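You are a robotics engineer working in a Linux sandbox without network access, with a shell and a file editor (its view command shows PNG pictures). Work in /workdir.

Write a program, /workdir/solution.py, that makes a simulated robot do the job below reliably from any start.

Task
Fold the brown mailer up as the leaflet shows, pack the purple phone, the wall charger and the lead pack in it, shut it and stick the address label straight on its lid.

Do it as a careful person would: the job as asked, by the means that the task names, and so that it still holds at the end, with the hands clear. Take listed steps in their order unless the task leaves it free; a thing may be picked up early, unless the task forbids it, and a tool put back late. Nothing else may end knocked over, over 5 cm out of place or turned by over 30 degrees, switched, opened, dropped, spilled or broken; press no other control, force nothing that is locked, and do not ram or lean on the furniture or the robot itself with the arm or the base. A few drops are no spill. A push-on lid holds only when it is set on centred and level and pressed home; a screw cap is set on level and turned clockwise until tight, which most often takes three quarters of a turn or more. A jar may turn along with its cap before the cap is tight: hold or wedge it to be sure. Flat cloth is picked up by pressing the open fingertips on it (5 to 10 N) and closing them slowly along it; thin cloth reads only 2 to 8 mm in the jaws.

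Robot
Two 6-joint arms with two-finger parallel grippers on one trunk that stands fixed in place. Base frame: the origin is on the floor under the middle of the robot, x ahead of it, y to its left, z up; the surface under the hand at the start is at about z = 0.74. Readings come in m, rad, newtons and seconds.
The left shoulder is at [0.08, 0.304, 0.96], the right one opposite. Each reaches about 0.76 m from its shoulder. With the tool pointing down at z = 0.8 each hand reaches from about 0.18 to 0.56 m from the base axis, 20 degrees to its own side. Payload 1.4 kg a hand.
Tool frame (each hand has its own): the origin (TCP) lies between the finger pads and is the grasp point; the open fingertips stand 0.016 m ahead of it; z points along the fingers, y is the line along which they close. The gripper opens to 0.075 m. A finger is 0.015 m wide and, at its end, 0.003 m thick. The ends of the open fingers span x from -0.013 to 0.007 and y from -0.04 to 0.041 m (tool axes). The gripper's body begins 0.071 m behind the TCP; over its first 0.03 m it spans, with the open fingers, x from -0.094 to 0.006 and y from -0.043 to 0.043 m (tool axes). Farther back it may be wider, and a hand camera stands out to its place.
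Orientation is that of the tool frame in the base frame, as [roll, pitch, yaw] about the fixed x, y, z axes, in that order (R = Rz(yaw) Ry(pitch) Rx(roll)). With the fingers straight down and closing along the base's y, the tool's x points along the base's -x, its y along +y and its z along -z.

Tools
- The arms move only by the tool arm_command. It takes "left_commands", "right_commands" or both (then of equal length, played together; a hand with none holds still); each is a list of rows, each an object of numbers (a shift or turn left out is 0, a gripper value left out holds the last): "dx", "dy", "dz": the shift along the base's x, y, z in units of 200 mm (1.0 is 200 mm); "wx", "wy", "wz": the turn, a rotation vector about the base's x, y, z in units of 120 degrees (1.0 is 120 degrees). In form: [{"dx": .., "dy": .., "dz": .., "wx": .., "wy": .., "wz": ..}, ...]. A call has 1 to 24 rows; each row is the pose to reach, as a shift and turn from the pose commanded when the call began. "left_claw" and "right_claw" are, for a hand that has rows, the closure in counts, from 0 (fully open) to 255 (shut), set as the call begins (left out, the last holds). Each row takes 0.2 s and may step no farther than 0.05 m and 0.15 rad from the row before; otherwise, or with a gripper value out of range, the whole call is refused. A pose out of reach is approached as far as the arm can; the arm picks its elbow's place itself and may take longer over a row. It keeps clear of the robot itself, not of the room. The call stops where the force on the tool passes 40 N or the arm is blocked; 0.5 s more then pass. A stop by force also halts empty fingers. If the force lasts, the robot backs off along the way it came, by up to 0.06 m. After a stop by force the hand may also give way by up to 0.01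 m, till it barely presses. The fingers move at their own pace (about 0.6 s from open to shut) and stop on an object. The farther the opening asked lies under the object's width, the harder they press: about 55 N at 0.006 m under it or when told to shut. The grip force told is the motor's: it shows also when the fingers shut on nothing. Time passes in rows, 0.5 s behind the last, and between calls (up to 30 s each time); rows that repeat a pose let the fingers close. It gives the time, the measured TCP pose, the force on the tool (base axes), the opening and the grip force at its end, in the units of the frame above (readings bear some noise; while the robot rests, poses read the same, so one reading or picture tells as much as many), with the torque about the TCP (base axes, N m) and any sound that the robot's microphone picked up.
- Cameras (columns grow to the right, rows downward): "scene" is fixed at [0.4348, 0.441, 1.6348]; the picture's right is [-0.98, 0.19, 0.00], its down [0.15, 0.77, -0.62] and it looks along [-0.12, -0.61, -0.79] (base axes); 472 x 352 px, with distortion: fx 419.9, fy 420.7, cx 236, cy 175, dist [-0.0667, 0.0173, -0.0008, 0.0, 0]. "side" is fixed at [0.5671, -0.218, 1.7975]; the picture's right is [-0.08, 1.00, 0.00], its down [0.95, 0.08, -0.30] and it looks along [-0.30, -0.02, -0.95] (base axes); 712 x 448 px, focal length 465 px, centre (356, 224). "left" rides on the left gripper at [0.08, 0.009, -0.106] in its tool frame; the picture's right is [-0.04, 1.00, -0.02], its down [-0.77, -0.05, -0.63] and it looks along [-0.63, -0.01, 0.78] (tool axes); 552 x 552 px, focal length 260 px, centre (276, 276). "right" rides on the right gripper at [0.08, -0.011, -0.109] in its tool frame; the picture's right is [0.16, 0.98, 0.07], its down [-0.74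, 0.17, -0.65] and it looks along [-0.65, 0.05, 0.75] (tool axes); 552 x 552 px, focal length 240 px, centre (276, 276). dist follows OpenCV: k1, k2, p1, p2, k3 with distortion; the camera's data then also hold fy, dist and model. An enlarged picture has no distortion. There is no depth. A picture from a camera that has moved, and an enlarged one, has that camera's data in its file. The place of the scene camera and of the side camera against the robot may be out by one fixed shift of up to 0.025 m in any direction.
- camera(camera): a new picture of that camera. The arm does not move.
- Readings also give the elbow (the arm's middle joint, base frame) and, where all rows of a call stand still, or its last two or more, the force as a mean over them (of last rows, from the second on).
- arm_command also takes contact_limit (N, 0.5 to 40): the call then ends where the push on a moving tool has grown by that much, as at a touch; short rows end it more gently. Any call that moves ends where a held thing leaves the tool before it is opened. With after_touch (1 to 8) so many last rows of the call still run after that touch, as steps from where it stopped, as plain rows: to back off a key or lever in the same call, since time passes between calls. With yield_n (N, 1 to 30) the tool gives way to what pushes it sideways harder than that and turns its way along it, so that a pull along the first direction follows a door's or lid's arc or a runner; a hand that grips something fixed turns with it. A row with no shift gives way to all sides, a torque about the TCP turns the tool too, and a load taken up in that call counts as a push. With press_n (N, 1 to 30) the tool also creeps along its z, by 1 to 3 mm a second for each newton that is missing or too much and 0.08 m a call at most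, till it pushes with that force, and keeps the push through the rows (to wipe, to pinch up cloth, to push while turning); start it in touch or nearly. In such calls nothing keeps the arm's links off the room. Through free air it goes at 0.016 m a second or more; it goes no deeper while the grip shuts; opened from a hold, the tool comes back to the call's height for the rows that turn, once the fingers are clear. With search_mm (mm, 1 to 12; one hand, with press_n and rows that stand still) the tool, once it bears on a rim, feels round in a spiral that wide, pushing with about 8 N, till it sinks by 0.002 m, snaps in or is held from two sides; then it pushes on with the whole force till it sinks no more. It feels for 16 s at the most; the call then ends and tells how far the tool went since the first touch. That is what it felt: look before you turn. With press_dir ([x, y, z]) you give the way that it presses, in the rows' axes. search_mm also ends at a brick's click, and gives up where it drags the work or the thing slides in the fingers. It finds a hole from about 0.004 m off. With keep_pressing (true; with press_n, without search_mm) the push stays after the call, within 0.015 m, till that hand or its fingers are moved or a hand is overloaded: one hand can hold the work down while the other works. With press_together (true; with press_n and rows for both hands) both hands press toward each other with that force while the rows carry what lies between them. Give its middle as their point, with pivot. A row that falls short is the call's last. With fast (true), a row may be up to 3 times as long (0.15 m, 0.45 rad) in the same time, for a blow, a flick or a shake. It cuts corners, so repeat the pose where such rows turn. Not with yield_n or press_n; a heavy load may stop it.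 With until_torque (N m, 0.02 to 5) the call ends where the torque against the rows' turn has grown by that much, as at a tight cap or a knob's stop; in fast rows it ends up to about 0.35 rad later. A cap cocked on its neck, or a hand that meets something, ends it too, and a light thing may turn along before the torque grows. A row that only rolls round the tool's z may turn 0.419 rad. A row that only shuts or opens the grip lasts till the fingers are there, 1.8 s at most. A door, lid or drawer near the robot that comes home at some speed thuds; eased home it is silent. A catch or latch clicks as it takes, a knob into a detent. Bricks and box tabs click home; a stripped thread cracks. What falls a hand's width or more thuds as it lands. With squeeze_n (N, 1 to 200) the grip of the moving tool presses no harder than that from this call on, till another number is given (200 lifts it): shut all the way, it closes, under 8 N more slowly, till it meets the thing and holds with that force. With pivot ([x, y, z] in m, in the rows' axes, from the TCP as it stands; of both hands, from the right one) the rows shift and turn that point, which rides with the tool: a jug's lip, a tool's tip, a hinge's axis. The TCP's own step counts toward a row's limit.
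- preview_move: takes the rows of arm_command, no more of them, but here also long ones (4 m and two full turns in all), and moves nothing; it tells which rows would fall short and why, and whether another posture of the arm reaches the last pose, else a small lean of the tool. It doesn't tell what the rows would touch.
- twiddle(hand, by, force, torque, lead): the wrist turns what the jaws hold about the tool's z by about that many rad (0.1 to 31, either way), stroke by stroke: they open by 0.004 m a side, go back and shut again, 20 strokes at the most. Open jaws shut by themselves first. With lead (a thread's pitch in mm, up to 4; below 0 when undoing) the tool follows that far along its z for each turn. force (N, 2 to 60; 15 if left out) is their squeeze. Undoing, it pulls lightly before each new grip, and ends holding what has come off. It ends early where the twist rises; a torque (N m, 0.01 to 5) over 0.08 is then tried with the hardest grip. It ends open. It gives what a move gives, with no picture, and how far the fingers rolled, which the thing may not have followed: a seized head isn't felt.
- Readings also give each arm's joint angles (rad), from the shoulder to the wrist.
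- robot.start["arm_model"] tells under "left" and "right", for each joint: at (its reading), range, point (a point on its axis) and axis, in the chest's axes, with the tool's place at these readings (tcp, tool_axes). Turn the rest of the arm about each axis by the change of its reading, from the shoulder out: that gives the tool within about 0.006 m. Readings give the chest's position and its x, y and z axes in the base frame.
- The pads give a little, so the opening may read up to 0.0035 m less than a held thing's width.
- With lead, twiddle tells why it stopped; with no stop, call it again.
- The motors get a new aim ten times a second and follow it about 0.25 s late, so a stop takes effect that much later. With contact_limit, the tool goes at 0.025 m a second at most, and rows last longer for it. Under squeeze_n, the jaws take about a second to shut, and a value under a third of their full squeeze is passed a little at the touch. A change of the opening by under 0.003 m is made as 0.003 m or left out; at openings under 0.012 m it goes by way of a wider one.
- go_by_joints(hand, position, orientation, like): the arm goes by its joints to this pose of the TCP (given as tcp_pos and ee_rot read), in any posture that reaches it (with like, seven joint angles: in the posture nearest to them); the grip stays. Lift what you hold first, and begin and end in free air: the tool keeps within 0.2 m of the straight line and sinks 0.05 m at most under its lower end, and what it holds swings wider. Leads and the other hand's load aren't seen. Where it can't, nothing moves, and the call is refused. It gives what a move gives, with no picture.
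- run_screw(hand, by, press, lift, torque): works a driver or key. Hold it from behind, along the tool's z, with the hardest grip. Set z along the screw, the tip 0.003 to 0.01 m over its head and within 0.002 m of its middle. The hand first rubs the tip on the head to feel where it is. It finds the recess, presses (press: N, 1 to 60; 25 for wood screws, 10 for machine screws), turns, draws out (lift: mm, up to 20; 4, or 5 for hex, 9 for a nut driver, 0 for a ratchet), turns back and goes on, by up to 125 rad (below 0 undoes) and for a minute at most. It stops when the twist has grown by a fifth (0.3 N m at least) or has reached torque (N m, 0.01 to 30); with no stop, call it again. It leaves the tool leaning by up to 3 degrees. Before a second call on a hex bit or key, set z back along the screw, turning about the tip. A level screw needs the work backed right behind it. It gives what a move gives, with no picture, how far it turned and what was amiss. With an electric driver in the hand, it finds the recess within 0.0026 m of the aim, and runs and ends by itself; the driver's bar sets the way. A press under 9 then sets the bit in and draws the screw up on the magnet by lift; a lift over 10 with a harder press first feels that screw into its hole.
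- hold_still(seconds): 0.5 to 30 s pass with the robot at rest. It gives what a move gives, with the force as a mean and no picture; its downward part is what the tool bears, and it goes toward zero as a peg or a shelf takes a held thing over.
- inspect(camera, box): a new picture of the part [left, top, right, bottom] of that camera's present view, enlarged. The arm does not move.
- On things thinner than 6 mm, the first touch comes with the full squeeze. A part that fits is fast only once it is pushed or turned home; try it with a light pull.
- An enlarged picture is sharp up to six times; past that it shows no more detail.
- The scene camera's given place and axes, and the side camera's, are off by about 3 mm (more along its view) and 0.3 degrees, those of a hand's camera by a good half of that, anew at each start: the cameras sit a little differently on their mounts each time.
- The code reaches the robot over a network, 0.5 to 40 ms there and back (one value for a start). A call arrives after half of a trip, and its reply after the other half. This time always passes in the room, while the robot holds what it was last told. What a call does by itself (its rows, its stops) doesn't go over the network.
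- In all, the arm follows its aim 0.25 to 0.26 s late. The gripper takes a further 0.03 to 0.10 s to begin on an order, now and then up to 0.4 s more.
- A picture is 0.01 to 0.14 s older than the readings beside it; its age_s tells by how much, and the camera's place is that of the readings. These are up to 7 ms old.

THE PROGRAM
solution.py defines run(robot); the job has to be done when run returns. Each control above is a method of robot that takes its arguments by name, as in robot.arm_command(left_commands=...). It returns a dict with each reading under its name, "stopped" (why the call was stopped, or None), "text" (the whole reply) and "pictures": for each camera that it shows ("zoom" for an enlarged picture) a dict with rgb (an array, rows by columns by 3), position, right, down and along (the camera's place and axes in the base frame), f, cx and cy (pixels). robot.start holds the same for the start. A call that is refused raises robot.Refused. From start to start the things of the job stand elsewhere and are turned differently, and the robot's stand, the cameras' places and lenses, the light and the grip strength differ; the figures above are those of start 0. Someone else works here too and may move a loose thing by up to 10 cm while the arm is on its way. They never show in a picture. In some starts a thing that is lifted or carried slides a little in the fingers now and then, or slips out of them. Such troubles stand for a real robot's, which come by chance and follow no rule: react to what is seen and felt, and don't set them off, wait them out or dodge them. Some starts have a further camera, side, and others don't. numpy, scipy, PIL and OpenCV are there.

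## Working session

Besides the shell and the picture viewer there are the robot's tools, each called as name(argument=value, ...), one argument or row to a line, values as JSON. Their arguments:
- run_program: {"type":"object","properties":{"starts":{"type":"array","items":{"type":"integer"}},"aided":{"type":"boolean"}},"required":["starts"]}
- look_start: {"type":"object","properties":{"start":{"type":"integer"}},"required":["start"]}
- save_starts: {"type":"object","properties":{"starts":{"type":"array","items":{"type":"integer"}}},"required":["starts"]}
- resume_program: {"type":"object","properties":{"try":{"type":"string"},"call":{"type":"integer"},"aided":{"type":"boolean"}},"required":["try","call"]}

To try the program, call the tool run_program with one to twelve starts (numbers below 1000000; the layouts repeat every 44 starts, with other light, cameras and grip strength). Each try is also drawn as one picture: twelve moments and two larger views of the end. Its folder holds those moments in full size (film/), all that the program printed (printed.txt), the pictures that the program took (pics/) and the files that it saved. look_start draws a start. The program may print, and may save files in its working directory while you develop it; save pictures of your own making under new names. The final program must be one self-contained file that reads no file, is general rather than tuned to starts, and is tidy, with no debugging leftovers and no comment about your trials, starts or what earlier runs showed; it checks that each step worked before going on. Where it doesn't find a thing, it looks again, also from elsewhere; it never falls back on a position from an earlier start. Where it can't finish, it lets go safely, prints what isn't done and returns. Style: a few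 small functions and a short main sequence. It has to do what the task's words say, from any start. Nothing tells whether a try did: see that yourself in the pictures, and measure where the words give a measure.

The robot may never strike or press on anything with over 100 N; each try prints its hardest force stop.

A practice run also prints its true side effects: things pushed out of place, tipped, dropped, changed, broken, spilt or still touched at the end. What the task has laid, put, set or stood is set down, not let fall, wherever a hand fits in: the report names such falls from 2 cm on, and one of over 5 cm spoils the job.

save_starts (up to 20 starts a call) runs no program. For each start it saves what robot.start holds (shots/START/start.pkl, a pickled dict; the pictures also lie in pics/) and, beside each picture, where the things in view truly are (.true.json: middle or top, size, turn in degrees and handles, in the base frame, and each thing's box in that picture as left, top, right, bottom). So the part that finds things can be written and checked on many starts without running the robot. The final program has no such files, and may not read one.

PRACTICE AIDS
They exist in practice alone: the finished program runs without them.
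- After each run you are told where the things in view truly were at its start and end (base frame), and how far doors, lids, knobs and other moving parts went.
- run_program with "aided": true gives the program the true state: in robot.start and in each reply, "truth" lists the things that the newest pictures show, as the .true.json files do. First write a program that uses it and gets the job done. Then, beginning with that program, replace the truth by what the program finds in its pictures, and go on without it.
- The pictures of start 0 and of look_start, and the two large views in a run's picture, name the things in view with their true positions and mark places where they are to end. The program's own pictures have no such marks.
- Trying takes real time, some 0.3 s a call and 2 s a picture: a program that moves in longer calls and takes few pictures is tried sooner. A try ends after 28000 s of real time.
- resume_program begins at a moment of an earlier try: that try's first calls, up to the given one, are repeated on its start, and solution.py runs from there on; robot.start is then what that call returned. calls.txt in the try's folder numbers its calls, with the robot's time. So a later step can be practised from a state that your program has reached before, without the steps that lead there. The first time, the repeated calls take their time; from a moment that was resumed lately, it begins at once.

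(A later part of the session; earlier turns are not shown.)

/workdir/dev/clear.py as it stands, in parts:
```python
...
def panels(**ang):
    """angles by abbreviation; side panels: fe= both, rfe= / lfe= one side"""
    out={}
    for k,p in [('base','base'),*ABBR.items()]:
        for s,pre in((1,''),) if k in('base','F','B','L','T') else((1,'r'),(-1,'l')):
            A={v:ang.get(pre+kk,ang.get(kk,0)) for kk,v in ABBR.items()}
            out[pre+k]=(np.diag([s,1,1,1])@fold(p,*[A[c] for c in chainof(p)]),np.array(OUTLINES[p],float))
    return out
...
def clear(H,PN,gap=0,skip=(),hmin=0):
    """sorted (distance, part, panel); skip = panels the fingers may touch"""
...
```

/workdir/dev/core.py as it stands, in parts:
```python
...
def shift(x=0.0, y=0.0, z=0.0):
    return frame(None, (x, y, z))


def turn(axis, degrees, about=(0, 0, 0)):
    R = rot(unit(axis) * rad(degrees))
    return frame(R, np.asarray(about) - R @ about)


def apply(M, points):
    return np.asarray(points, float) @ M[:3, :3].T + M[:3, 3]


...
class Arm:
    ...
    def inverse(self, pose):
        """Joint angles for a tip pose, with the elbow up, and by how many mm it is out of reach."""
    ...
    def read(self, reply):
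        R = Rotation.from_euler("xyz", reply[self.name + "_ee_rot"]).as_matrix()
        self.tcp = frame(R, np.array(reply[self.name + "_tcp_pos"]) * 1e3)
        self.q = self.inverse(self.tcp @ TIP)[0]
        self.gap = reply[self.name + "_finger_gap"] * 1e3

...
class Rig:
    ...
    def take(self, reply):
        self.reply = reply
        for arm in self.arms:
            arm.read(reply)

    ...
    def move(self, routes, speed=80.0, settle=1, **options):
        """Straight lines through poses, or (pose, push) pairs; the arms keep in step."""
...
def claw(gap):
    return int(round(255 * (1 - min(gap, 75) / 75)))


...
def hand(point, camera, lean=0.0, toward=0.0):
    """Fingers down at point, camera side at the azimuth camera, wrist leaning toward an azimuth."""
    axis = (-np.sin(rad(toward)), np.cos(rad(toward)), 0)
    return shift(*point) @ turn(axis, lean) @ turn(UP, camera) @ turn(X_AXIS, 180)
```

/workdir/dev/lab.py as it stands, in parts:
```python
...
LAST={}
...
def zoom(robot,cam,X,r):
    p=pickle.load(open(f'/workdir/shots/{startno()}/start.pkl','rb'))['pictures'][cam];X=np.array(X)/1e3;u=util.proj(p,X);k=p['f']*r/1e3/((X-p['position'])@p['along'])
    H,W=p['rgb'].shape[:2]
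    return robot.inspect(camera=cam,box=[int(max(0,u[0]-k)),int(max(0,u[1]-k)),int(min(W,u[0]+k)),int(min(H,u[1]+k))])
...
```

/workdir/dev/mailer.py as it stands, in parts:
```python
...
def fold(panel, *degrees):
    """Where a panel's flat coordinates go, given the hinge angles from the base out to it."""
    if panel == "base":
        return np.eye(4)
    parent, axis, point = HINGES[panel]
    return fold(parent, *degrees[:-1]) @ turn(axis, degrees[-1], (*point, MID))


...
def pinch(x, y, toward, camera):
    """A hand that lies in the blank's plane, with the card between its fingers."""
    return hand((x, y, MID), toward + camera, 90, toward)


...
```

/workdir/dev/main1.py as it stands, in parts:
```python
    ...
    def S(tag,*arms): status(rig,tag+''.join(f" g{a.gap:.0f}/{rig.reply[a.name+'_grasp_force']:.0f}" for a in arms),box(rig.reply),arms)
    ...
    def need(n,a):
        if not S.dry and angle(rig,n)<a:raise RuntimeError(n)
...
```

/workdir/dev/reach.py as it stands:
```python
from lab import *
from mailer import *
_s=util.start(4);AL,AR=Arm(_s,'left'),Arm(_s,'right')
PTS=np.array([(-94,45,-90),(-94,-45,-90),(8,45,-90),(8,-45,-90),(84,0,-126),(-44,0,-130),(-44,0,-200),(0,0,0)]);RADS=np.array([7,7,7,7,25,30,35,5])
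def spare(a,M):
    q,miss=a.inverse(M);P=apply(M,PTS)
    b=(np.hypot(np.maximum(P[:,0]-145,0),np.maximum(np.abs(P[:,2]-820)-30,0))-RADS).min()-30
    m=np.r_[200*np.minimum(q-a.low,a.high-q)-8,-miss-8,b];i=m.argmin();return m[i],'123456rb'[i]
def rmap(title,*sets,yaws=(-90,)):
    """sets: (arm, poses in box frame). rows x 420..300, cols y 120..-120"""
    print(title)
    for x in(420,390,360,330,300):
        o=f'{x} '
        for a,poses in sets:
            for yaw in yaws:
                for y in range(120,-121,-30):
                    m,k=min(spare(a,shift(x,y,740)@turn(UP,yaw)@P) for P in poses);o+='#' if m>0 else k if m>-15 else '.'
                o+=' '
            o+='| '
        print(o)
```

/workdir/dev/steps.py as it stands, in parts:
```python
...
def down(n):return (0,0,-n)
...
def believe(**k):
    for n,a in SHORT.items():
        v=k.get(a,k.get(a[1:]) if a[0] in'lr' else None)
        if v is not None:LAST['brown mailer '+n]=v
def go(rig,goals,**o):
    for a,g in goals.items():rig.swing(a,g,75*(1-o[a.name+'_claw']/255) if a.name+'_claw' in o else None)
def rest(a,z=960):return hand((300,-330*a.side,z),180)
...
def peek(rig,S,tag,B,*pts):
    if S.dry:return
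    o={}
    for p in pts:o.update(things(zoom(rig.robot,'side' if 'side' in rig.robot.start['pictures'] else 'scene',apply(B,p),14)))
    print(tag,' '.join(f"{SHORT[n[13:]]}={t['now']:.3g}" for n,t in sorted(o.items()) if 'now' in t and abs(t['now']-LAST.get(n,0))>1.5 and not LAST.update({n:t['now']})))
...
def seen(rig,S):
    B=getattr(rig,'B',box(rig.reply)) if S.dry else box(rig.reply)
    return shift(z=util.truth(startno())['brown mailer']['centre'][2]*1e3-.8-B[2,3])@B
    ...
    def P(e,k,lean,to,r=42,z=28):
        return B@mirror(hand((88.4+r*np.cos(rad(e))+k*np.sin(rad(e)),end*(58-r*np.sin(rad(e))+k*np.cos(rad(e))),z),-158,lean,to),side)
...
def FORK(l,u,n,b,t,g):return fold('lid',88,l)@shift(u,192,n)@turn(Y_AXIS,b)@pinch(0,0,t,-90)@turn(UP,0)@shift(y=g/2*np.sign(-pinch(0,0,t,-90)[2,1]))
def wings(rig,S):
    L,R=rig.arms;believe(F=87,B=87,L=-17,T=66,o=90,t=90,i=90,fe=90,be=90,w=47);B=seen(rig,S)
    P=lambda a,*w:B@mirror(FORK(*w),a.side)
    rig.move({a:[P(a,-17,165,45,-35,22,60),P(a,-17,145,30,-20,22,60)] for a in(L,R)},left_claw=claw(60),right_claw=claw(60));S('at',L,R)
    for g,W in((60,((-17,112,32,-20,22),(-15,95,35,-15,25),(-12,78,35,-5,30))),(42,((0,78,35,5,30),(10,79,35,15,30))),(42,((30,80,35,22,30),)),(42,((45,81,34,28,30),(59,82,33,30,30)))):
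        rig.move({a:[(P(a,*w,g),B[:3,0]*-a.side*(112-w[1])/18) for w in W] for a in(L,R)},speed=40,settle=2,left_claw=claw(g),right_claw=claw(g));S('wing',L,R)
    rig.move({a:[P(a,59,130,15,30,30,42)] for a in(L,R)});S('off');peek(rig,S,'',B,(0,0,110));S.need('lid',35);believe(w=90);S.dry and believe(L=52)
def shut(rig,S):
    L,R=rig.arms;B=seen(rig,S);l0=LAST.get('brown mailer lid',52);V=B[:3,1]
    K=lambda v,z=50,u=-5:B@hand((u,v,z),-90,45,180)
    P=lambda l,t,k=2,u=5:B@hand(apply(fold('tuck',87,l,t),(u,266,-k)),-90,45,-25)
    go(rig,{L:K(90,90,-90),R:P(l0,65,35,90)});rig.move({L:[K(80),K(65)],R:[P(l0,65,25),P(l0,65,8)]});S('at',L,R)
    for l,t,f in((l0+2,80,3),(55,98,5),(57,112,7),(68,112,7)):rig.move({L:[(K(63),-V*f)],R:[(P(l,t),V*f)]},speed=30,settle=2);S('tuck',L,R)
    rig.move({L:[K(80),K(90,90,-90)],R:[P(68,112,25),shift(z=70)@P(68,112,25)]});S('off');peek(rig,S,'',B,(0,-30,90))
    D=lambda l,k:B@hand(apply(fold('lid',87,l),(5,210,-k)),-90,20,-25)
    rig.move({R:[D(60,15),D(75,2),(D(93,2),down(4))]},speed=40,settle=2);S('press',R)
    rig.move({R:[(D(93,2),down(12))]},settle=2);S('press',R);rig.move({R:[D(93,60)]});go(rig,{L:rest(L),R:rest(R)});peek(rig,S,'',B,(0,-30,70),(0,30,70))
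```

```bash
cd /workdir; sed -i 's/((30,80,35,22,30),)),(42,((45,81,34,28,30),(59,82,33,30,30)))/((30,80,35,22,35),)),(42,((45,81,34,25,42),(57,82,33,25,50)))/; s/P(a,59,130,15,30,30,42)/P(a,57,130,20,25,50,42)/' dev/steps.py; ./steps wings,shut 061_start4:195; ./py <<E
from clear import *
from steps import FORK
B=shift(382,0,740)@turn(UP,-90)
for l in(45,57):
 for b in(10,25,40):print(l,b,[(t,round(np.degrees(AR.inverse(B@FORK(l,82,33,b,t,42))[0][5]))) for t in(-15,0,15,30,45,60)])
E
```

```text
start 4 t 465.9
45 10 [(-15, 117), (0, -130), (15, -93), (30, -84), (45, -77), (60, -71)]
45 25 [(-15, 155), (0, -158), (15, -121), (30, -103), (45, -92), (60, -84)]
45 40 [(-15, 171), (0, -162), (15, -136), (30, -118), (45, -106), (60, -97)]
57 10 [(-15, 123), (0, -128), (15, -95), (30, -86), (45, -80), (60, -74)]
57 25 [(-15, 161), (0, -154), (15, -120), (30, -104), (45, -94), (60, -86)]
57 40 [(-15, 176), (0, -157), (15, -134), (30, -117), (45, -106), (60, -97)]
```

```bash
cd /workdir; sed -i 's/(57,82,33,25,50)/(57,82,33,25,42)/; s/P(a,57,130,20,25,50,42)/P(a,57,130,20,25,42,42)/' dev/steps.py; ./steps wings,shut 061_start4:195
```

```text
start 4 t 465.3
```

resume_program(
  try="061_start4",
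  call=194,
  aided=true,
)

```text
start 4: the program ran to its end; ended at 430 s after 7 calls; force stops 0; side effects: mailer lid is still touched; mailer flap is still touched; picture: runs/062_start4/film.png
truly, at the start (base frame, m): brown mailer middle [0.408, -0.012, 0.743], turned -110.0 degrees; purple phone middle [0.622, 0.203, 0.75], turned -127.0 degrees; brown mailer inside top [0.412, -0.013, 0.744], turned -110.0 degrees; wall charger middle [0.33, 0.228, 0.75], turned -94.0 degrees; lead pack middle [0.555, 0.292, 0.75], turned -172.0 degrees; address label middle [0.488, -0.35, 0.817], turned -110.0 degrees; blue phone plug middle [0.396, -0.473, 0.746], turned -95.0 degrees; blue usb plug middle [0.391, -0.528, 0.747], turned -95.0 degrees; blue lead middle [0.286, -0.491, 0.744]; black banana plug middle [0.388, -0.586, 0.748], turned -95.0 degrees; black lead middle [0.275, -0.604, 0.744]; black banana plug middle [0.383, -0.642, 0.748], turned -95.0 degrees; label feeder middle [0.526, -0.364, 0.78], turned -110.0 degrees; red banana plug middle [0.378, -0.701, 0.748], turned -95.0 degrees; brown mailer right inner wall middle [0.344, -0.189, 0.743], turned to 0.0 degrees (shut 90.0, open 0.0); brown mailer right wall top middle [0.355, -0.158, 0.743], turned to 0.0 degrees (shut 90.0, open 0.0)
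truly, at the end (base frame, m): brown mailer middle [0.306, -0.025, 0.759], turned -104.0 degrees; purple phone middle [0.309, -0.024, 0.768], turned 169.0 degrees; brown mailer inside top [0.309, -0.027, 0.76], turned -104.0 degrees; wall charger middle [0.309, -0.032, 0.799], turned 79.0 degrees; lead pack middle [0.307, -0.03, 0.783], turned 78.0 degrees; address label middle [0.488, -0.35, 0.817], turned -110.0 degrees; brown mailer lid middle [0.333, -0.052, 0.869], turned to 23.4 degrees (shut 90.0, open 0.0); brown mailer left lid wing middle [0.338, 0.045, 0.88], turned to 55.4 degrees (shut 90.0, open 0.0); brown mailer left wall top middle [0.323, 0.049, 0.835], turned to 96.7 degrees (shut 90.0, open 0.0); brown mailer left back ear middle [0.355, 0.047, 0.803], turned to 89.5 degrees (shut 90.0, open 0.0); brown mailer left outer wall middle [0.325, 0.056, 0.806], turned to 89.6 degrees (shut 90.0, open 0.0); brown mailer left inner wall middle [0.324, 0.052, 0.805], turned to 83.7 degrees (shut 90.0, open 0.0); brown mailer right lid wing middle [0.295, -0.142, 0.846], turned to 45.2 degrees (shut 90.0, open 0.0); brown mailer tuck flap middle [0.283, -0.049, 0.915], turned to 72.7 degrees (shut 90.0, open 0.0); brown mailer back wall middle [0.358, -0.044, 0.79], turned to 90.5 degrees (shut 90.0, open 0.0); brown mailer right wall top middle [0.283, -0.121, 0.804], turned to 93.7 degrees (shut 90.0, open 0.0)
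truly, parts that move: brown mailer right inner wall turns from 90 (shut) to 0 (open) degrees: 0 at the start, 0 to 92.4 on the way, 86.7 at the end; brown mailer right wall top turns from 90 (shut) to 0 (open) degrees: 0 at the start, 0 to 93.7 on the way, 93.7 at the end; brown mailer left lid wing turns from 90 (shut) to 0 (open) degrees: -14.5 at the start, -14.5 to 89.3 on the way, 55.4 at the end; brown mailer left wall top turns from 90 (shut) to 0 (open) degrees: 88.7 at the start, 88.7 to 96.9 on the way, 96.7 at the end; brown mailer left outer wall turns from 90 (shut) to 0 (open) degrees: 89.6 at the start, 89.6 to 90.5 on the way, 89.6 at the end; brown mailer left inner wall turns from 90 (shut) to 0 (open) degrees: 90.7 at the start, 83.5 to 90.7 on the way, 83.7 at the end; brown mailer lid turns from 90 (shut) to 0 (open) degrees: -16.9 at the start, -30 to 23.4 on the way, 23.4 at the end; brown mailer tuck flap turns from 90 (shut) to 0 (open) degrees: 67.1 at the start, 66.5 to 72.8 on the way, 72.7 at the end
```

```bash
cd /workdir; ./last
```

```text
## /workdir/runs/062_start4
resumed 061_start4 195 0.21
#196 at g60/0 g60/0: [382, 0, 743] -91 ri=92.4 rt=87.9 |l [-155.8 83.2 132.1] f[-0.9 -0.8 0.8] |r [154.8 82.9 131.7] f[1.4 -1.2 1.2]
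#197 wing g60/0 g60/0: [354, -8, 743] -94 B=90.9 L=-6.5 |l [-90. 95. 136.8] f[-0.5 -0.6 1. ] |r [60.7 101.9 139.3] f[0.7 -0. 1.2]
#198 wing g42/0 g42/0: [331, -9, 743] -94 L=-2.1 |l [-81.4 81.2 137.4] f[-0.5 0.1 0.3] |r [51.6 86.8 137.9] f[0.5 0.4 -0. ]
#199 wing g42/0 g42/0: [307, -16, 743] -104 L=5.5 |l [-101.7 62.1 125. ] f[0.3 0.1 -0.2] |r [27.1 92.8 126.7] f[0.6 0.2 0.4]
#200 wing g42/0 g41/0: [307, -16, 743] -104 li=83.5 lw=58.8 lt=96.9 L=22.8 ri=86.7 rt=93.7 T=72.8 |l [-105.4 59.9 120.7] f[8.1 11. -11.6] |r [8. 97.6 160.2] f[-11.8 8.1 -13. ]
#201 off: [306, -25, 759] -104 t10 lw=55.4 rw=45.3
 
ERR lid
```

```bash
cd /workdir
./py <<'E'
s=open('dev/steps.py').read()
i=s.index('    rig.move({a:[P(a,-17,165,45,-35');j=s.index('def shut(')
s=s[:i]+'''    rig.move({a:[P(a,-17,165,60,-55,22,56),P(a,-17,145,22,-76,22,56)] for a in(L,R)},left_claw=claw(56),right_claw=claw(56));S('at',L,R)
    for g,f,W in((56,1.3,((-17,120,22,-76,22),(-15,100,30,-76,22),(-14,80,36,-70,22))),(56,1.6,((-14,77,36,-35,22),(-12,74,35,-8,22))),(34,1.6,((-12,65,31,-6,22),)),(26,1,((-12,57,24,-5,22),)),(17,0,((-12,52,18,-5,22),))):
        rig.move({a:[(P(a,*w,g),B[:3,0]*-a.side*f) for w in W] for a in(L,R)},speed=40,settle=2 if f else 15,left_claw=claw(g),right_claw=claw(g));S('wing',L,R)
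    rig.move({a:[P(a,-12,70,36,-10,22,56),P(a,-12,120,36,-15,22,56)] for a in(L,R)},speed=40,left_claw=claw(56),right_claw=claw(56));S('off');peek(rig,S,'',B,(0,60,130));S.need('left lid wing',80);S.dry and believe(w=90)
'''+s[j:]
open('dev/steps.py','w').write(s)
E
./steps wings 061_start4:195
```

```text
start 4 t 433.5
```

resume_program(
  try="061_start4",
  call=194,
  aided=true,
)

```text
start 4: the program ran to its end; ended at 434 s after 8 calls; force stops 0; side effects: none; picture: runs/063_start4/film.png
truly, at the start (base frame, m): brown mailer middle [0.408, -0.012, 0.743], turned -110.0 degrees; purple phone middle [0.622, 0.203, 0.75], turned -127.0 degrees; brown mailer inside top [0.412, -0.013, 0.744], turned -110.0 degrees; wall charger middle [0.33, 0.228, 0.75], turned -94.0 degrees; lead pack middle [0.555, 0.292, 0.75], turned -172.0 degrees; address label middle [0.488, -0.35, 0.817], turned -110.0 degrees; blue phone plug middle [0.396, -0.473, 0.746], turned -95.0 degrees; blue usb plug middle [0.391, -0.528, 0.747], turned -95.0 degrees; blue lead middle [0.286, -0.491, 0.744]; black banana plug middle [0.388, -0.586, 0.748], turned -95.0 degrees; black lead middle [0.275, -0.604, 0.744]; black banana plug middle [0.383, -0.642, 0.748], turned -95.0 degrees; label feeder middle [0.526, -0.364, 0.78], turned -110.0 degrees; red banana plug middle [0.378, -0.701, 0.748], turned -95.0 degrees; brown mailer right inner wall middle [0.344, -0.189, 0.743], turned to 0.0 degrees (shut 90.0, open 0.0); brown mailer right wall top middle [0.355, -0.158, 0.743], turned to 0.0 degrees (shut 90.0, open 0.0)
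truly, at the end (base frame, m): brown mailer middle [0.375, 0.0, 0.743], turned -91.0 degrees; purple phone middle [0.378, 0.002, 0.752], turned -179.0 degrees; brown mailer inside top [0.379, 0.0, 0.744], turned -91.0 degrees; wall charger middle [0.38, 0.0, 0.783], turned 90.0 degrees; lead pack middle [0.378, -0.001, 0.767], turned 90.0 degrees; address label middle [0.488, -0.35, 0.817], turned -110.0 degrees; brown mailer left lid wing middle [0.428, 0.083, 0.866], turned to 87.2 degrees (shut 90.0, open 0.0); brown mailer right lid wing middle [0.426, -0.084, 0.866], turned to 87.3 degrees (shut 90.0, open 0.0); brown mailer right wall top middle [0.374, -0.089, 0.805], turned to 87.8 degrees (shut 90.0, open 0.0); brown mailer left wall top middle [0.376, 0.089, 0.805], turned to 88.7 degrees (shut 90.0, open 0.0); brown mailer left back ear middle [0.407, 0.088, 0.773], turned to 89.5 degrees (shut 90.0, open 0.0); brown mailer right back ear middle [0.405, -0.089, 0.773], turned to 89.5 degrees (shut 90.0, open 0.0); brown mailer right outer wall middle [0.374, -0.091, 0.774], turned to 89.6 degrees (shut 90.0, open 0.0); brown mailer left outer wall middle [0.376, 0.091, 0.774], turned to 89.6 degrees (shut 90.0, open 0.0); brown mailer lid middle [0.448, -0.001, 0.857], turned to -17.1 degrees (shut 90.0, open 0.0); brown mailer right inner wall middle [0.374, -0.086, 0.775], turned to 92.3 degrees (shut 90.0, open 0.0)
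truly, parts that move: brown mailer right inner wall turns from 90 (shut) to 0 (open) degrees: 0 at the start, 0 to 92.4 on the way, 92.3 at the end; brown mailer right wall top turns from 90 (shut) to 0 (open) degrees: 0 at the start, 0 to 87.9 on the way, 87.8 at the end; brown mailer right lid wing turns from 90 (shut) to 0 (open) degrees: 47.1 at the start, 47.1 to 154.4 on the way, 87.3 at the end; brown mailer left lid wing turns from 90 (shut) to 0 (open) degrees: 47.8 at the start, 47.8 to 154.1 on the way, 87.2 at the end; brown mailer left wall top turns from 90 (shut) to 0 (open) degrees: 88.7 at the start, 88.7 to 88.7 on the way, 88.7 at the end; brown mailer tuck flap turns from 90 (shut) to 0 (open) degrees: 66.6 at the start, 51.5 to 66.6 on the way, 51.5 at the end; brown mailer right back ear turns from 90 (shut) to 0 (open) degrees: 89.5 at the start, 89.5 to 89.5 on the way, 89.5 at the end; brown mailer right outer wall turns from 90 (shut) to 0 (open) degrees: 89.6 at the start, 89.6 to 89.6 on the way, 89.6 at the end
```

```bash
cd /workdir; ./last
```

```text
## /workdir/runs/063_start4
resumed 061_start4 195 0.21
#196 at g56/0 g56/0: [382, 0, 743] -91 ri=92.4 rt=87.9 |l [-169.9 69.5 138.8] f[-0.6 -0.3 0.3] |r [168.2 67. 136.9] f[0.9 -0.1 0.6]
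#197 wing g56/0 g56/0: [382, 0, 743] -91 lw=103 L=-14.3 rw=102 |l [-105.5 53.5 140.2] f[0.8 -0.9 0.9] |r [105.6 53.7 141.7] f[-1.1 -0.4 -0. ]
#198 wing g56/0 g56/0: [382, 0, 743] -91 lw=106 L=-22.8 rw=106 |l [-74.9 67.7 139. ] f[1.1 0. -0.3] |r [75.1 67.4 138.8] f[-1. -0.1 -0.4]
#199 wing g34/0 g34/0: [381, -3, 743] -92 lw=116 L=-15.1 rw=130 |l [-72.4 63.5 139.2] f[1.8 0.1 -0.5] |r [61. 63.9 139.3] f[-0.2 0.1 0.6]
#200 wing g26/1 g26/1: [379, 0, 743] -91 lw=138 rw=138 T=62.7 |l [-60.9 66.9 137.1] f[1.6 0.4 -0.3] |r [60.8 67.7 138.5] f[-1.7 0.2 -0.4]
#201 wing g16/1 g16/2: [374, 0, 743] -91 lw=154 rw=154 T=51.5 |l [-60.9 74.6 135.9] f[2.9 0.6 -0.9] |r [59.8 75.7 137.1] f[-3. 0.6 -1.3]
#202 off: [375, 0, 743] -91 lw=87.2 L=-17.1 rw=87.3
 
```

```bash
cd /workdir
./py <<'E'
s=open('dev/steps.py').read()
i=s.index('def shut(')
s=s[:i]+'''def shut(rig,S):
    L,R=rig.arms;believe(F=87,B=87,L=-17,T=51,o=90,t=90,i=90,fe=90,be=90,w=87);B=seen(rig,S);V=B[:3,1]
    K=lambda v,z=45,u=-5:B@hand((u,v,z),180,45,172)
    P=lambda l,t,k=2,u=5:B@hand(apply(fold('tuck',89,l,t),(u,266,-k)),-90,45,-25)
    go(rig,{R:P(-17,51,25,30)},right_claw=252);rig.move({R:[P(-17,51,15),P(-14,52),P(10,62),P(35,78)]},speed=50);S('lid',R);believe(L=35,T=78)
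    go(rig,{L:K(85,75,-90)},left_claw=252);rig.move({L:[K(80),K(63)]});S('at',L,R)
    for l,t,f in((45,98,4),(55,112,6),(68,112,6)):rig.move({L:[(K(61),-V*f)],R:[(P(l,t),V*f)]},speed=30,settle=2);S('tuck',L,R)
    D=lambda l,k,y=210,u=5:B@hand(apply(fold('lid',89,l),(u,y,-k)),-90,45,180)
    rig.robot.camera(camera='right')
'''
open('dev/steps.py','w').write(s)
E
./steps shut 063_start4:202
```

```text
start 4 t 452.7
```

```bash
cd /workdir; ./py <<'E'
s=open('dev/steps.py').read()
i=s.index('    D=lambda l,k,y=210')
s=s[:i]+'''    rig.move({L:[K(64),K(80),K(85,75,-90)],R:[P(70,105),P(70,105,22),shift(z=70)@P(70,105,22)]},speed=50);S('off');peek(rig,S,'',B,(0,-30,90))
    D=lambda l,k:B@hand(apply(fold('lid',89,l),(5,210,-k)),-90,30,-25)
    rig.move({R:[D(60,15),D(75,2),(D(90,2),down(2))]},speed=40,settle=2);S('press',R)
    rig.move({R:[(D(91,2),down(7))]},settle=2);S('press',R);rig.move({R:[D(90,60)]});S('off');go(rig,{L:rest(L),R:rest(R)});peek(rig,S,'',B,(0,-30,70),(0,30,70))
    if not S.dry:zoom(rig.robot,'scene',apply(B,(0,0,40)),130);rig.take(rig.robot.hold_still(seconds=20));peek(rig,S,'',B,(0,-30,70),(0,30,70))
'''
open('dev/steps.py','w').write(s)
E
./steps shut 063_start4:202
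```

```text
start 4 t 471.1
  TIGHT left (11, 197, 14) 2 [ -2. 168.]
```

resume_program(
  try="063_start4",
  call=201,
  aided=true,
)

```text
start 4: the program ran to its end; ended at 493 s after 20 calls; force stops 0; side effects: none; picture: runs/064_start4/film.png
truly, at the start (base frame, m): brown mailer middle [0.408, -0.012, 0.743], turned -110.0 degrees; purple phone middle [0.622, 0.203, 0.75], turned -127.0 degrees; brown mailer inside top [0.412, -0.013, 0.744], turned -110.0 degrees; wall charger middle [0.33, 0.228, 0.75], turned -94.0 degrees; lead pack middle [0.555, 0.292, 0.75], turned -172.0 degrees; address label middle [0.488, -0.35, 0.817], turned -110.0 degrees; blue phone plug middle [0.396, -0.473, 0.746], turned -95.0 degrees; blue usb plug middle [0.391, -0.528, 0.747], turned -95.0 degrees; blue lead middle [0.286, -0.491, 0.744]; black banana plug middle [0.388, -0.586, 0.748], turned -95.0 degrees; black lead middle [0.275, -0.604, 0.744]; black banana plug middle [0.383, -0.642, 0.748], turned -95.0 degrees; label feeder middle [0.526, -0.364, 0.78], turned -110.0 degrees; red banana plug middle [0.378, -0.701, 0.748], turned -95.0 degrees; brown mailer right inner wall middle [0.344, -0.189, 0.743], turned to 0.0 degrees (shut 90.0, open 0.0); brown mailer right wall top middle [0.355, -0.158, 0.743], turned to 0.0 degrees (shut 90.0, open 0.0)
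truly, at the end (base frame, m): brown mailer middle [0.381, -0.076, 0.743], turned -120.0 degrees; purple phone middle [0.386, -0.075, 0.752], turned 150.0 degrees; brown mailer inside top [0.385, -0.078, 0.744], turned -120.0 degrees; wall charger middle [0.387, -0.077, 0.783], turned 60.0 degrees; lead pack middle [0.384, -0.077, 0.767], turned 59.0 degrees; address label middle [0.488, -0.35, 0.817], turned -110.0 degrees; brown mailer right lid wing middle [0.385, -0.174, 0.866], turned to 87.0 degrees (shut 90.0, open 0.0); brown mailer right wall top middle [0.337, -0.152, 0.805], turned to 87.8 degrees (shut 90.0, open 0.0); brown mailer tuck flap middle [0.437, -0.108, 0.92], turned to 86.6 degrees (shut 90.0, open 0.0); brown mailer right back ear middle [0.365, -0.168, 0.773], turned to 89.5 degrees (shut 90.0, open 0.0); brown mailer right outer wall middle [0.336, -0.154, 0.774], turned to 89.6 degrees (shut 90.0, open 0.0); brown mailer right inner wall middle [0.338, -0.15, 0.775], turned to 92.3 degrees (shut 90.0, open 0.0); blue lead middle [0.286, -0.491, 0.744]; brown mailer lid middle [0.445, -0.112, 0.857], turned to -16.7 degrees (shut 90.0, open 0.0); blue phone plug middle [0.396, -0.473, 0.746], turned -95.0 degrees; label feeder middle [0.526, -0.364, 0.78], turned -110.0 degrees
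truly, parts that move: brown mailer right inner wall turns from 90 (shut) to 0 (open) degrees: 0 at the start, 0 to 92.4 on the way, 92.3 at the end; brown mailer right wall top turns from 90 (shut) to 0 (open) degrees: 0 at the start, 0 to 87.9 on the way, 87.8 at the end; brown mailer right lid wing turns from 90 (shut) to 0 (open) degrees: 47.1 at the start, 47.1 to 154.4 on the way, 87 at the end; brown mailer left lid wing turns from 90 (shut) to 0 (open) degrees: 47.8 at the start, 47.8 to 154.1 on the way, 87.1 at the end; brown mailer left wall top turns from 90 (shut) to 0 (open) degrees: 88.7 at the start, 88.6 to 88.7 on the way, 88.6 at the end; brown mailer tuck flap turns from 90 (shut) to 0 (open) degrees: 66.6 at the start, 51.5 to 162.2 on the way, 86.6 at the end; brown mailer right back ear turns from 90 (shut) to 0 (open) degrees: 89.5 at the start, 89.5 to 89.5 on the way, 89.5 at the end; brown mailer right outer wall turns from 90 (shut) to 0 (open) degrees: 89.6 at the start, 89.6 to 89.6 on the way, 89.6 at the end
```

```bash
cd /workdir; ./last
```

```text
## /workdir/runs/064_start4
resumed 063_start4 202 0.33
#204 lid g0/40: [375, 0, 743] -91 F=89.7 L=-12.3 rt=87.8 T=67.2 |r [4.4 -40.6 141. ] f[1.3 -0.3 1.1]
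#206 at g0/44 g0/39: [339, -84, 743] -96 B=90.3 lw=91.1 L=-22.4 T=70.5 |l [-100.6 91.3 45.2] f[0.5 -0.1 -0.7] |r [-79.2 -11.7 142.6] f[1.3 -0.5 1.1]
#207 tuck g0/45 g0/39: [338, -86, 743] -96 B=88.6 lw=93.7 L=-29.5 T=81.5 |l [-100.5 62.6 40.3] f[0.4 -0.3 -0.4] |r [-86.9 12.5 129.3] f[0.4 -0.4 -0.3]
#208 tuck g0/45 g0/39: [339, -86, 748] -96 t5 T=92.3 |l [-98.8 41.8 33.3] f[0.1 0.1 -0.9] |r [-89.7 29. 112.1] f[1.2 -1. -0.3]
#209 tuck g0/45 g0/39: [339, -86, 750] -96 t7 T=116 |l [-99.3 39.5 30.9] f[0.2 0.5 -0.9] |r [-89.4 26.2 87.3] f[1.9 -0.9 0.6]
#210 off: [339, -86, 743] -96 lw=87.1 L=-15.5 T=73.5
 
#212 press g0/39: [339, -86, 743] -96 L=-26.3 T=147 |r [-83.7 -8. 69.2] f[1.3 -0.2 0.6]
#213 press g0/39: [339, -86, 743] -96 T=162 |r [-69.2 -14.3 49.1] f[1.6 -0.4 0.9]
#214 off: [381, -76, 743] -120 L=-16.7 T=86.6
 ri=92.3
 
```

```bash
cd /workdir; ./py <<'E'
s=open('dev/steps.py').read()
s=s.replace("rig.move({R:[P(-17,51,15),P(-14,52),P(10,62),P(35,78)]},speed=50);S('lid',R);believe(L=35,T=78)","rig.move({R:[P(-17,51,15,5,233)]},speed=50)\n    for l in(-10,0,10,20,30,40):rig.move({R:[P(l,60,2,5,233)]},speed=40,settle=2);S('lid',R)\n    S.need('lid',30);believe(L=35,T=78)")
s=s.replace("P=lambda l,t,k=2,u=5:B@hand(apply(fold('tuck',89,l,t),(u,266,-k))","P=lambda l,t,k=2,u=5,y=266:B@hand(apply(fold('tuck',89,l,t),(u,y,-k))")
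s=s.replace("    go(rig,{L:K(85,75,-90)},left_claw=252)","    for l in(50,58):rig.move({R:[P(l,60,2,5,228)]},speed=40,settle=6);S('lid',R)\n    rig.move({R:[P(40,60,25,5,228)]});S('off');return\n    go(rig,{L:K(85,75,-90)},left_claw=252)")
open('dev/steps.py','w').write(s)
E
./steps shut 063_start4:202
```

```text
start 4 t 454.5
```

resume_program(
  try="063_start4",
  call=201,
  aided=true,
)

```text
start 4: the program ran to its end; ended at 449 s after 8 calls; force stops 0; side effects: mailer flap is still touched; picture: runs/065_start4/film.png
truly, at the start (base frame, m): brown mailer middle [0.408, -0.012, 0.743], turned -110.0 degrees; purple phone middle [0.622, 0.203, 0.75], turned -127.0 degrees; brown mailer inside top [0.412, -0.013, 0.744], turned -110.0 degrees; wall charger middle [0.33, 0.228, 0.75], turned -94.0 degrees; lead pack middle [0.555, 0.292, 0.75], turned -172.0 degrees; address label middle [0.488, -0.35, 0.817], turned -110.0 degrees; blue phone plug middle [0.396, -0.473, 0.746], turned -95.0 degrees; blue usb plug middle [0.391, -0.528, 0.747], turned -95.0 degrees; blue lead middle [0.286, -0.491, 0.744]; black banana plug middle [0.388, -0.586, 0.748], turned -95.0 degrees; black lead middle [0.275, -0.604, 0.744]; black banana plug middle [0.383, -0.642, 0.748], turned -95.0 degrees; label feeder middle [0.526, -0.364, 0.78], turned -110.0 degrees; red banana plug middle [0.378, -0.701, 0.748], turned -95.0 degrees; brown mailer right inner wall middle [0.344, -0.189, 0.743], turned to 0.0 degrees (shut 90.0, open 0.0); brown mailer right wall top middle [0.355, -0.158, 0.743], turned to 0.0 degrees (shut 90.0, open 0.0)
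truly, at the end (base frame, m): brown mailer middle [0.375, 0.0, 0.743], turned -91.0 degrees; purple phone middle [0.378, 0.002, 0.752], turned -179.0 degrees; brown mailer inside top [0.379, 0.0, 0.744], turned -91.0 degrees; wall charger middle [0.38, 0.0, 0.783], turned 90.0 degrees; lead pack middle [0.378, -0.001, 0.767], turned 90.0 degrees; address label middle [0.488, -0.35, 0.817], turned -110.0 degrees; brown mailer tuck flap middle [0.351, 0.0, 0.895], turned to 76.6 degrees (shut 90.0, open 0.0); brown mailer lid middle [0.403, 0.0, 0.853], turned to 26.9 degrees (shut 90.0, open 0.0); brown mailer left lid wing middle [0.383, 0.084, 0.844], turned to 87.1 degrees (shut 90.0, open 0.0); brown mailer right lid wing middle [0.381, -0.084, 0.844], turned to 87.2 degrees (shut 90.0, open 0.0); brown mailer left wall top middle [0.376, 0.089, 0.805], turned to 88.7 degrees (shut 90.0, open 0.0); brown mailer right wall top middle [0.374, -0.089, 0.805], turned to 87.8 degrees (shut 90.0, open 0.0); brown mailer front wall middle [0.319, 0.001, 0.774], turned to 89.7 degrees (shut 90.0, open 0.0); brown mailer left outer wall middle [0.376, 0.091, 0.774], turned to 89.6 degrees (shut 90.0, open 0.0); brown mailer left inner wall middle [0.376, 0.086, 0.775], turned to 90.7 degrees (shut 90.0, open 0.0); brown mailer right inner wall middle [0.374, -0.086, 0.775], turned to 92.3 degrees (shut 90.0, open 0.0)
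truly, parts that move: brown mailer right inner wall turns from 90 (shut) to 0 (open) degrees: 0 at the start, 0 to 92.3 on the way, 92.3 at the end; brown mailer right wall top turns from 90 (shut) to 0 (open) degrees: 0 at the start, 0 to 87.8 on the way, 87.8 at the end; brown mailer left lid wing turns from 90 (shut) to 0 (open) degrees: 87.2 at the start, 87.1 to 87.2 on the way, 87.1 at the end; brown mailer right lid wing turns from 90 (shut) to 0 (open) degrees: 87.3 at the start, 87.2 to 87.3 on the way, 87.2 at the end; brown mailer left wall top turns from 90 (shut) to 0 (open) degrees: 88.7 at the start, 88.7 to 88.7 on the way, 88.7 at the end; brown mailer right outer wall turns from 90 (shut) to 0 (open) degrees: 89.6 at the start, 89.6 to 89.6 on the way, 89.6 at the end; brown mailer left outer wall turns from 90 (shut) to 0 (open) degrees: 89.6 at the start, 89.6 to 89.6 on the way, 89.6 at the end; brown mailer lid turns from 90 (shut) to 0 (open) degrees: -17.1 at the start, -17.1 to 26.9 on the way, 26.9 at the end
```

```bash
cd /workdir; ./last
```

```text
## /workdir/runs/065_start4
resumed 063_start4 202 0.33
#205 lid g0/39: [375, 0, 743] -91 B=89.7 L=-11 rt=87.8 T=56.6 |r [3.7 78.4 177.6] f[1. -0.5 0.7]
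#206 lid g0/40: [375, 0, 743] -91 L=-3.5 |r [2.8 59.1 179.5] f[1.5 -0.9 0.8]
#207 lid g0/40: [375, 0, 743] -91 L=5.5 T=60.6 |r [2.2 39. 177.4] f[2.2 -1.3 1.3]
#208 lid g0/39: [375, 0, 743] -91 L=14 T=63.1 |r [1. 19.7 173.2] f[1.4 -0.4 0.3]
#209 lid g0/40: [375, 0, 743] -91 F=89.7 L=18.4 T=75.9 |r [1. 0.8 165.8] f[1.3 -0.3 0. ]
#210 lid g0/40: [375, 0, 743] -91 L=26.9 ri=92.3 |r [1.5 -13.7 155.1] f[0.7 -0.2 -0.8]
ERR lid
```

```bash
cd /workdir
cp dev/steps.py dev/steps_063.py; ./py <<'E'
s=open('dev/steps.py').read()
i=s.index('    for g,f,W in((56,1.3')
s=s[:i]+'''    for g,f,W in((56,1,((-17,120,22,-76,22),(-15,100,30,-76,22),(-14,81,36,-70,22))),(56,1,((-14,79,36,-35,22),(-12,78,35,-8,25))),(42,1,((0,78,35,8,30),(10,78,35,18,30))),(42,1,((30,79,35,24,35),)),(42,1,((45,81,34,26,42),(57,82,33,28,44)))):
        rig.move({a:[(P(a,*w,g),B[:3,0]*-a.side*f) for w in W] for a in(L,R)},speed=40,settle=2,left_claw=claw(g),right_claw=claw(g));S('wing',L,R)
    rig.move({a:[P(a,57,130,20,25,42,42)] for a in(L,R)});S('off');peek(rig,S,'',B,(0,0,110));S.need('lid',28);believe(w=90);S.dry and believe(L=45)
def TFORK(l,T,g=42,e=30,t=25,out=0):
    n=e*np.sin(rad(T));b=np.degrees(np.arccos((n+1)/g))
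    return fold('lid',89,l)@shift(0,229+e*np.cos(rad(T))+out,n)@turn(X_AXIS,-b)@pinch(0,0,90-t,-90)@shift(y=g/2*np.sign(-pinch(0,0,90,-90)[2,1]))
def shut(rig,S):
    L,R=rig.arms;B=seen(rig,S);V=B[:3,1];l0=LAST['brown mailer lid']
    K=lambda v,z=45,u=-5:B@hand((u,v,z),180,45,172)
    go(rig,{L:K(85,75,-90)},left_claw=252);rig.move({L:[K(80),K(63)]})
    go(rig,{R:B@TFORK(l0,64)@shift(z=-45)},right_claw=claw(42));rig.move({R:[B@TFORK(l0,64)]});S('at',L,R)
    for l,t,f in((max(l0,45),90,1),(54,116,2),(69,114,2)):rig.move({L:[(K(61),-V*f)],R:[(B@TFORK(l,t),V*f)]},speed=30,settle=2);S('tuck',L,R)
    rig.move({L:[K(63)],R:[B@TFORK(72,100,out=14)]},speed=30);S('out',R)
    for l,f in((85,1),(90,7)):rig.move({R:[(B@TFORK(l,100,out=16),down(f))]},speed=30,settle=3);S('press',R)
    rig.move({L:[K(80),K(85,75,-90)],R:[shift(z=20)@R.goal,shift(z=70)@R.goal]});S('off');S.dry and believe(L=90,T=90);go(rig,{L:rest(L),R:rest(R)});peek(rig,S,'',B,(0,-30,70),(0,30,70))
    if not S.dry:zoom(rig.robot,'scene',apply(B,(0,0,40)),130);rig.take(rig.robot.hold_still(seconds=20));peek(rig,S,'',B,(0,-30,70),(0,30,70))
'''
open('dev/steps.py','w').write(s)
E
./steps wings,shut 061_start4:195; ./py <<E
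from clear import *
from steps import TFORK
for a in((45,64),(54,116),(69,114),(90,100,42,30,25,16)):
  print(a,apply(TFORK(*a),[(0,21,0),(0,-21,0),(0,0,-100)]).ravel(),clear(TFORK(*a),panels(F=89,B=89,L=a[0],w=90,T=min(a[1],180-a[0]),o=90,t=90,i=90,fe=90,be=90),42,hmin=8)[:2])
E
```

```text
start 4 t 467.2
  ARMS (11, 194) 38 ('j4', 'rail')
  ARMS (11, 195) 32 ('j4', 'rail')
(45, 64) [  0.  -48.8 134.    0.   -6.9 130.9  42.3 -21.1 222.8] [(8, 'f', 'L'), (10, 'f', 'T')]
(54, 116) [  0.  -37.6 100.7   0.    4.2 104.2  42.3 -24.2 192.8] [(3, 'f', 'T'), (8, 'f', 'L')]
(69, 114) [  0.  -45.2  74.9   0.   -5.9  89.6  42.3 -57.4 167.1] [(3, 'f', 'T'), (8, 'f', 'L')]
(90, 100, 42, 30, 25, 16) [   0.   -65.8   35.6    0.   -36.4   65.6   42.3 -115.9  114. ] [(7, 'f', 'L'), (11, 'f', 'T')]
```

```bash
cd /workdir; sed -i 's/hand((u,v,z),180,45,172)/hand((u,v,z),180,50,172)/; s/e=30,t=25,out=0/e=30,t=33,out=0/' dev/steps.py; ./steps wings,shut 061_start4:195
```

```text
start 4 t 467.2
```

resume_program(
  try="061_start4",
  call=194,
  aided=true,
)

```text
start 4: the program ran to its end; ended at 498 s after 30 calls; force stops 0; side effects: none; picture: runs/066_start4/film.png
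truly, at the start (base frame, m): brown mailer middle [0.408, -0.012, 0.743], turned -110.0 degrees; purple phone middle [0.622, 0.203, 0.75], turned -127.0 degrees; brown mailer inside top [0.412, -0.013, 0.744], turned -110.0 degrees; wall charger middle [0.33, 0.228, 0.75], turned -94.0 degrees; lead pack middle [0.555, 0.292, 0.75], turned -172.0 degrees; address label middle [0.488, -0.35, 0.817], turned -110.0 degrees; blue phone plug middle [0.396, -0.473, 0.746], turned -95.0 degrees; blue usb plug middle [0.391, -0.528, 0.747], turned -95.0 degrees; blue lead middle [0.286, -0.491, 0.744]; black banana plug middle [0.388, -0.586, 0.748], turned -95.0 degrees; black lead middle [0.275, -0.604, 0.744]; black banana plug middle [0.383, -0.642, 0.748], turned -95.0 degrees; label feeder middle [0.526, -0.364, 0.78], turned -110.0 degrees; red banana plug middle [0.378, -0.701, 0.748], turned -95.0 degrees; brown mailer right inner wall middle [0.344, -0.189, 0.743], turned to 0.0 degrees (shut 90.0, open 0.0); brown mailer right wall top middle [0.355, -0.158, 0.743], turned to 0.0 degrees (shut 90.0, open 0.0)
truly, at the end (base frame, m): brown mailer middle [0.368, 0.011, 0.743], turned -84.0 degrees; purple phone middle [0.371, 0.013, 0.752], turned -173.0 degrees; brown mailer inside top [0.372, 0.011, 0.744], turned -84.0 degrees; wall charger middle [0.373, 0.011, 0.783], turned 97.0 degrees; lead pack middle [0.371, 0.01, 0.767], turned 96.0 degrees; address label middle [0.488, -0.35, 0.817], turned -110.0 degrees; brown mailer left lid wing middle [0.372, 0.098, 0.849], turned to 80.5 degrees (shut 90.0, open 0.0); blue lead middle [0.286, -0.491, 0.744]; blue phone plug middle [0.396, -0.473, 0.746], turned -95.0 degrees; brown mailer left wall top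 middle [0.359, 0.099, 0.805], turned to 88.6 degrees (shut 90.0, open 0.0); brown mailer right lid wing middle [0.39, -0.074, 0.849], turned to 80.5 degrees (shut 90.0, open 0.0); label feeder middle [0.526, -0.364, 0.78], turned -110.0 degrees; brown mailer left outer wall middle [0.359, 0.101, 0.774], turned to 89.6 degrees (shut 90.0, open 0.0); brown mailer left inner wall middle [0.359, 0.096, 0.775], turned to 90.7 degrees (shut 90.0, open 0.0); brown mailer right wall top middle [0.378, -0.077, 0.805], turned to 88.0 degrees (shut 90.0, open 0.0); blue usb plug middle [0.391, -0.528, 0.747], turned -95.0 degrees
truly, parts that move: brown mailer right inner wall turns from 90 (shut) to 0 (open) degrees: 0 at the start, 0 to 92.4 on the way, 92.3 at the end; brown mailer right wall top turns from 90 (shut) to 0 (open) degrees: 0 at the start, 0 to 88.1 on the way, 88 at the end; brown mailer right lid wing turns from 90 (shut) to 0 (open) degrees: 47.1 at the start, 47.1 to 120.6 on the way, 80.5 at the end; brown mailer left lid wing turns from 90 (shut) to 0 (open) degrees: 47.8 at the start, 47.8 to 101 on the way, 80.5 at the end; brown mailer left wall top turns from 90 (shut) to 0 (open) degrees: 88.7 at the start, 88.6 to 88.7 on the way, 88.6 at the end; brown mailer tuck flap turns from 90 (shut) to 0 (open) degrees: 66.6 at the start, 65.4 to 147.4 on the way, 82.1 at the end; brown mailer right back ear turns from 90 (shut) to 0 (open) degrees: 89.5 at the start, 89.5 to 89.5 on the way, 89.5 at the end; brown mailer right outer wall turns from 90 (shut) to 0 (open) degrees: 89.6 at the start, 89.6 to 89.6 on the way, 89.6 at the end
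```

```bash
cd /workdir; ./last
```

```text
## /workdir/runs/066_start4
resumed 061_start4 195 0.21
#196 at g56/0 g56/0: [382, 0, 743] -91 ri=92.4 rt=87.9 |l [-169.9 69.5 138.8] f[-0.6 -0.3 0.3] |r [168.2 67. 136.9] f[0.9 -0.1 0.6]
#197 wing g56/0 g56/0: [382, 0, 743] -91 lw=98.1 L=-14.8 rw=96 |l [-108. 54.3 140.4] f[0.6 -0.9 0.7] |r [109.1 54. 141. ] f[-1.2 -0.3 -0.2]
#198 wing g56/0 g56/0: [382, 0, 743] -91 lw=101 L=-21.5 rw=101 |l [-81. 69.5 138.2] f[1. -0.3 -0.4] |r [80.9 69. 137.9] f[-1.1 -0.1 -0.3]
#199 wing g42/0 g42/1: [368, -10, 743] -92 lw=84.2 L=-6 rw=120 |l [-83.2 46.4 135.1] f[0.8 -0.2 -0.3] |r [58.8 46.1 134.2] f[0.1 0.4 0.5]
#200 wing g42/0 g42/1: [367, -11, 743] -92 L=15.2 |l [-81.6 23.4 122.4] f[0.3 -0.2 -0. ] |r [56.8 22.7 122.2] f[-0.8 0.8 -1.1]
#201 wing g42/0 g42/1: [369, -5, 743] -92 lw=89.4 L=44.2 rw=117 |l [-77.5 3. 97.1] f[2.8 2.8 -3.1] |r [59.2 1.1 98.8] f[-0.3 0.8 -0.4]
#202 off: [369, -5, 743] -92 lw=80.5 rw=80.5
 
#208 at g0/42 g42/0: [372, 13, 743] -86 B=91.2 L=22.9 rw=81.6 T=124 |l [19.2 61.3 44.6] f[-0.3 -0.1 0.2] |r [13.1 -32.3 136.7] f[0.2 0.4 -0.1]
#209 tuck g0/42 g42/0: [371, 13, 743] -86 F=89.7 T=139 |l [18.9 61.4 44.7] f[-0.3 -1.2 0.1] |r [12.2 -25.9 124.1] f[0.7 1.2 0.5]
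#210 tuck g0/42 g42/0: [372, 12, 743] -83 T=147 |l [20.6 57.8 44.2] f[-0.8 -2.1 0.5] |r [10.6 -19.8 110.9] f[-0.6 2.7 -2.2]
#211 tuck g0/42 g42/0: [371, 12, 743] -83 T=138 |l [20.7 57.2 44.3] f[-0.9 -1.8 0.7] |r [13.7 -25.3 82.8] f[0.7 1. 1. ]
#212 out g42/0: [370, 12, 743] -83 L=20.6 T=82.3 |r [8.5 -50.7 83.7] f[0. 0.5 -0.2]
#213 press g42/0: [370, 12, 743] -83 |r [10.5 -58. 55.2] f[-0.1 0.8 -0.7]
#214 press g42/2: [370, 12, 743] -83 |r [16.5 -62.5 37.2] f[-0.6 1.5 -5.7]
#215 off: [368, 11, 743] -84 lw=80.5
TIGHT right 0 [ -1. 168.]
 
 
```

```bash
cd /workdir; sed -i "s/l0=LAST\['brown mailer lid'\]/l0=23;believe(F=87,B=87,L=23,T=66,o=90,t=90,i=90,fe=90,be=90,w=80)/; s/(max(l0,45),90,1)/(42,85,1)/" dev/steps.py; ./steps shut 066_start4:202; grep -n "^20[0-3] " runs/066_start4/calls.txt
```

```text
start 4 t 468.1
  REACH right (11, 194, 14) -1 [ 26.  47.  51.  88.  47. -58.]
  TIGHT right (11, 194, 14) 2 [  12. -102.]
  HANDS (11, 194) 1 ('rail', 'f2')
  ARMS (11, 194) 38 ('j4', 'f2')
  HANDS (11, 195) 1 ('rail', 'f2')
  BEAM right (11, 197) 29 rail
200:200 430.3 s arm_command
201:201 431.8 s arm_command
202:202 431.8 s inspect
203:203 437.0 s arm_command
```

```bash
cd /workdir; ./py <<'E'
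s=open('dev/steps.py').read()
i=s.index('    go(rig,{L:K(85,75,-90)},left_claw=252)');j=s.index("    rig.move({L:[K(63)],R:[B@TFORK(72")
s=s[:i]+'''    go(rig,{R:B@TFORK(l0+4,64)@shift(z=-35),L:K(85,75,-130)},right_claw=claw(42),left_claw=252);rig.move({R:[B@TFORK(l0+4,64),B@TFORK(42,80)]},speed=40);S('at',L,R)
    rig.move({L:[K(80),K(63)]})
    for l,t,f in((48,100,1),(54,116,1.5),(69,114,1.5)):rig.move({L:[(K(61),-V*f)],R:[(B@TFORK(l,t),V*f)]},speed=30,settle=2);S('tuck',L,R)
'''+s[j:]
open('dev/steps.py','w').write(s)
E
./steps shut 066_start4:202
```

```text
start 4 t 469.7
  BEAM right (11, 197) 29 rail
```

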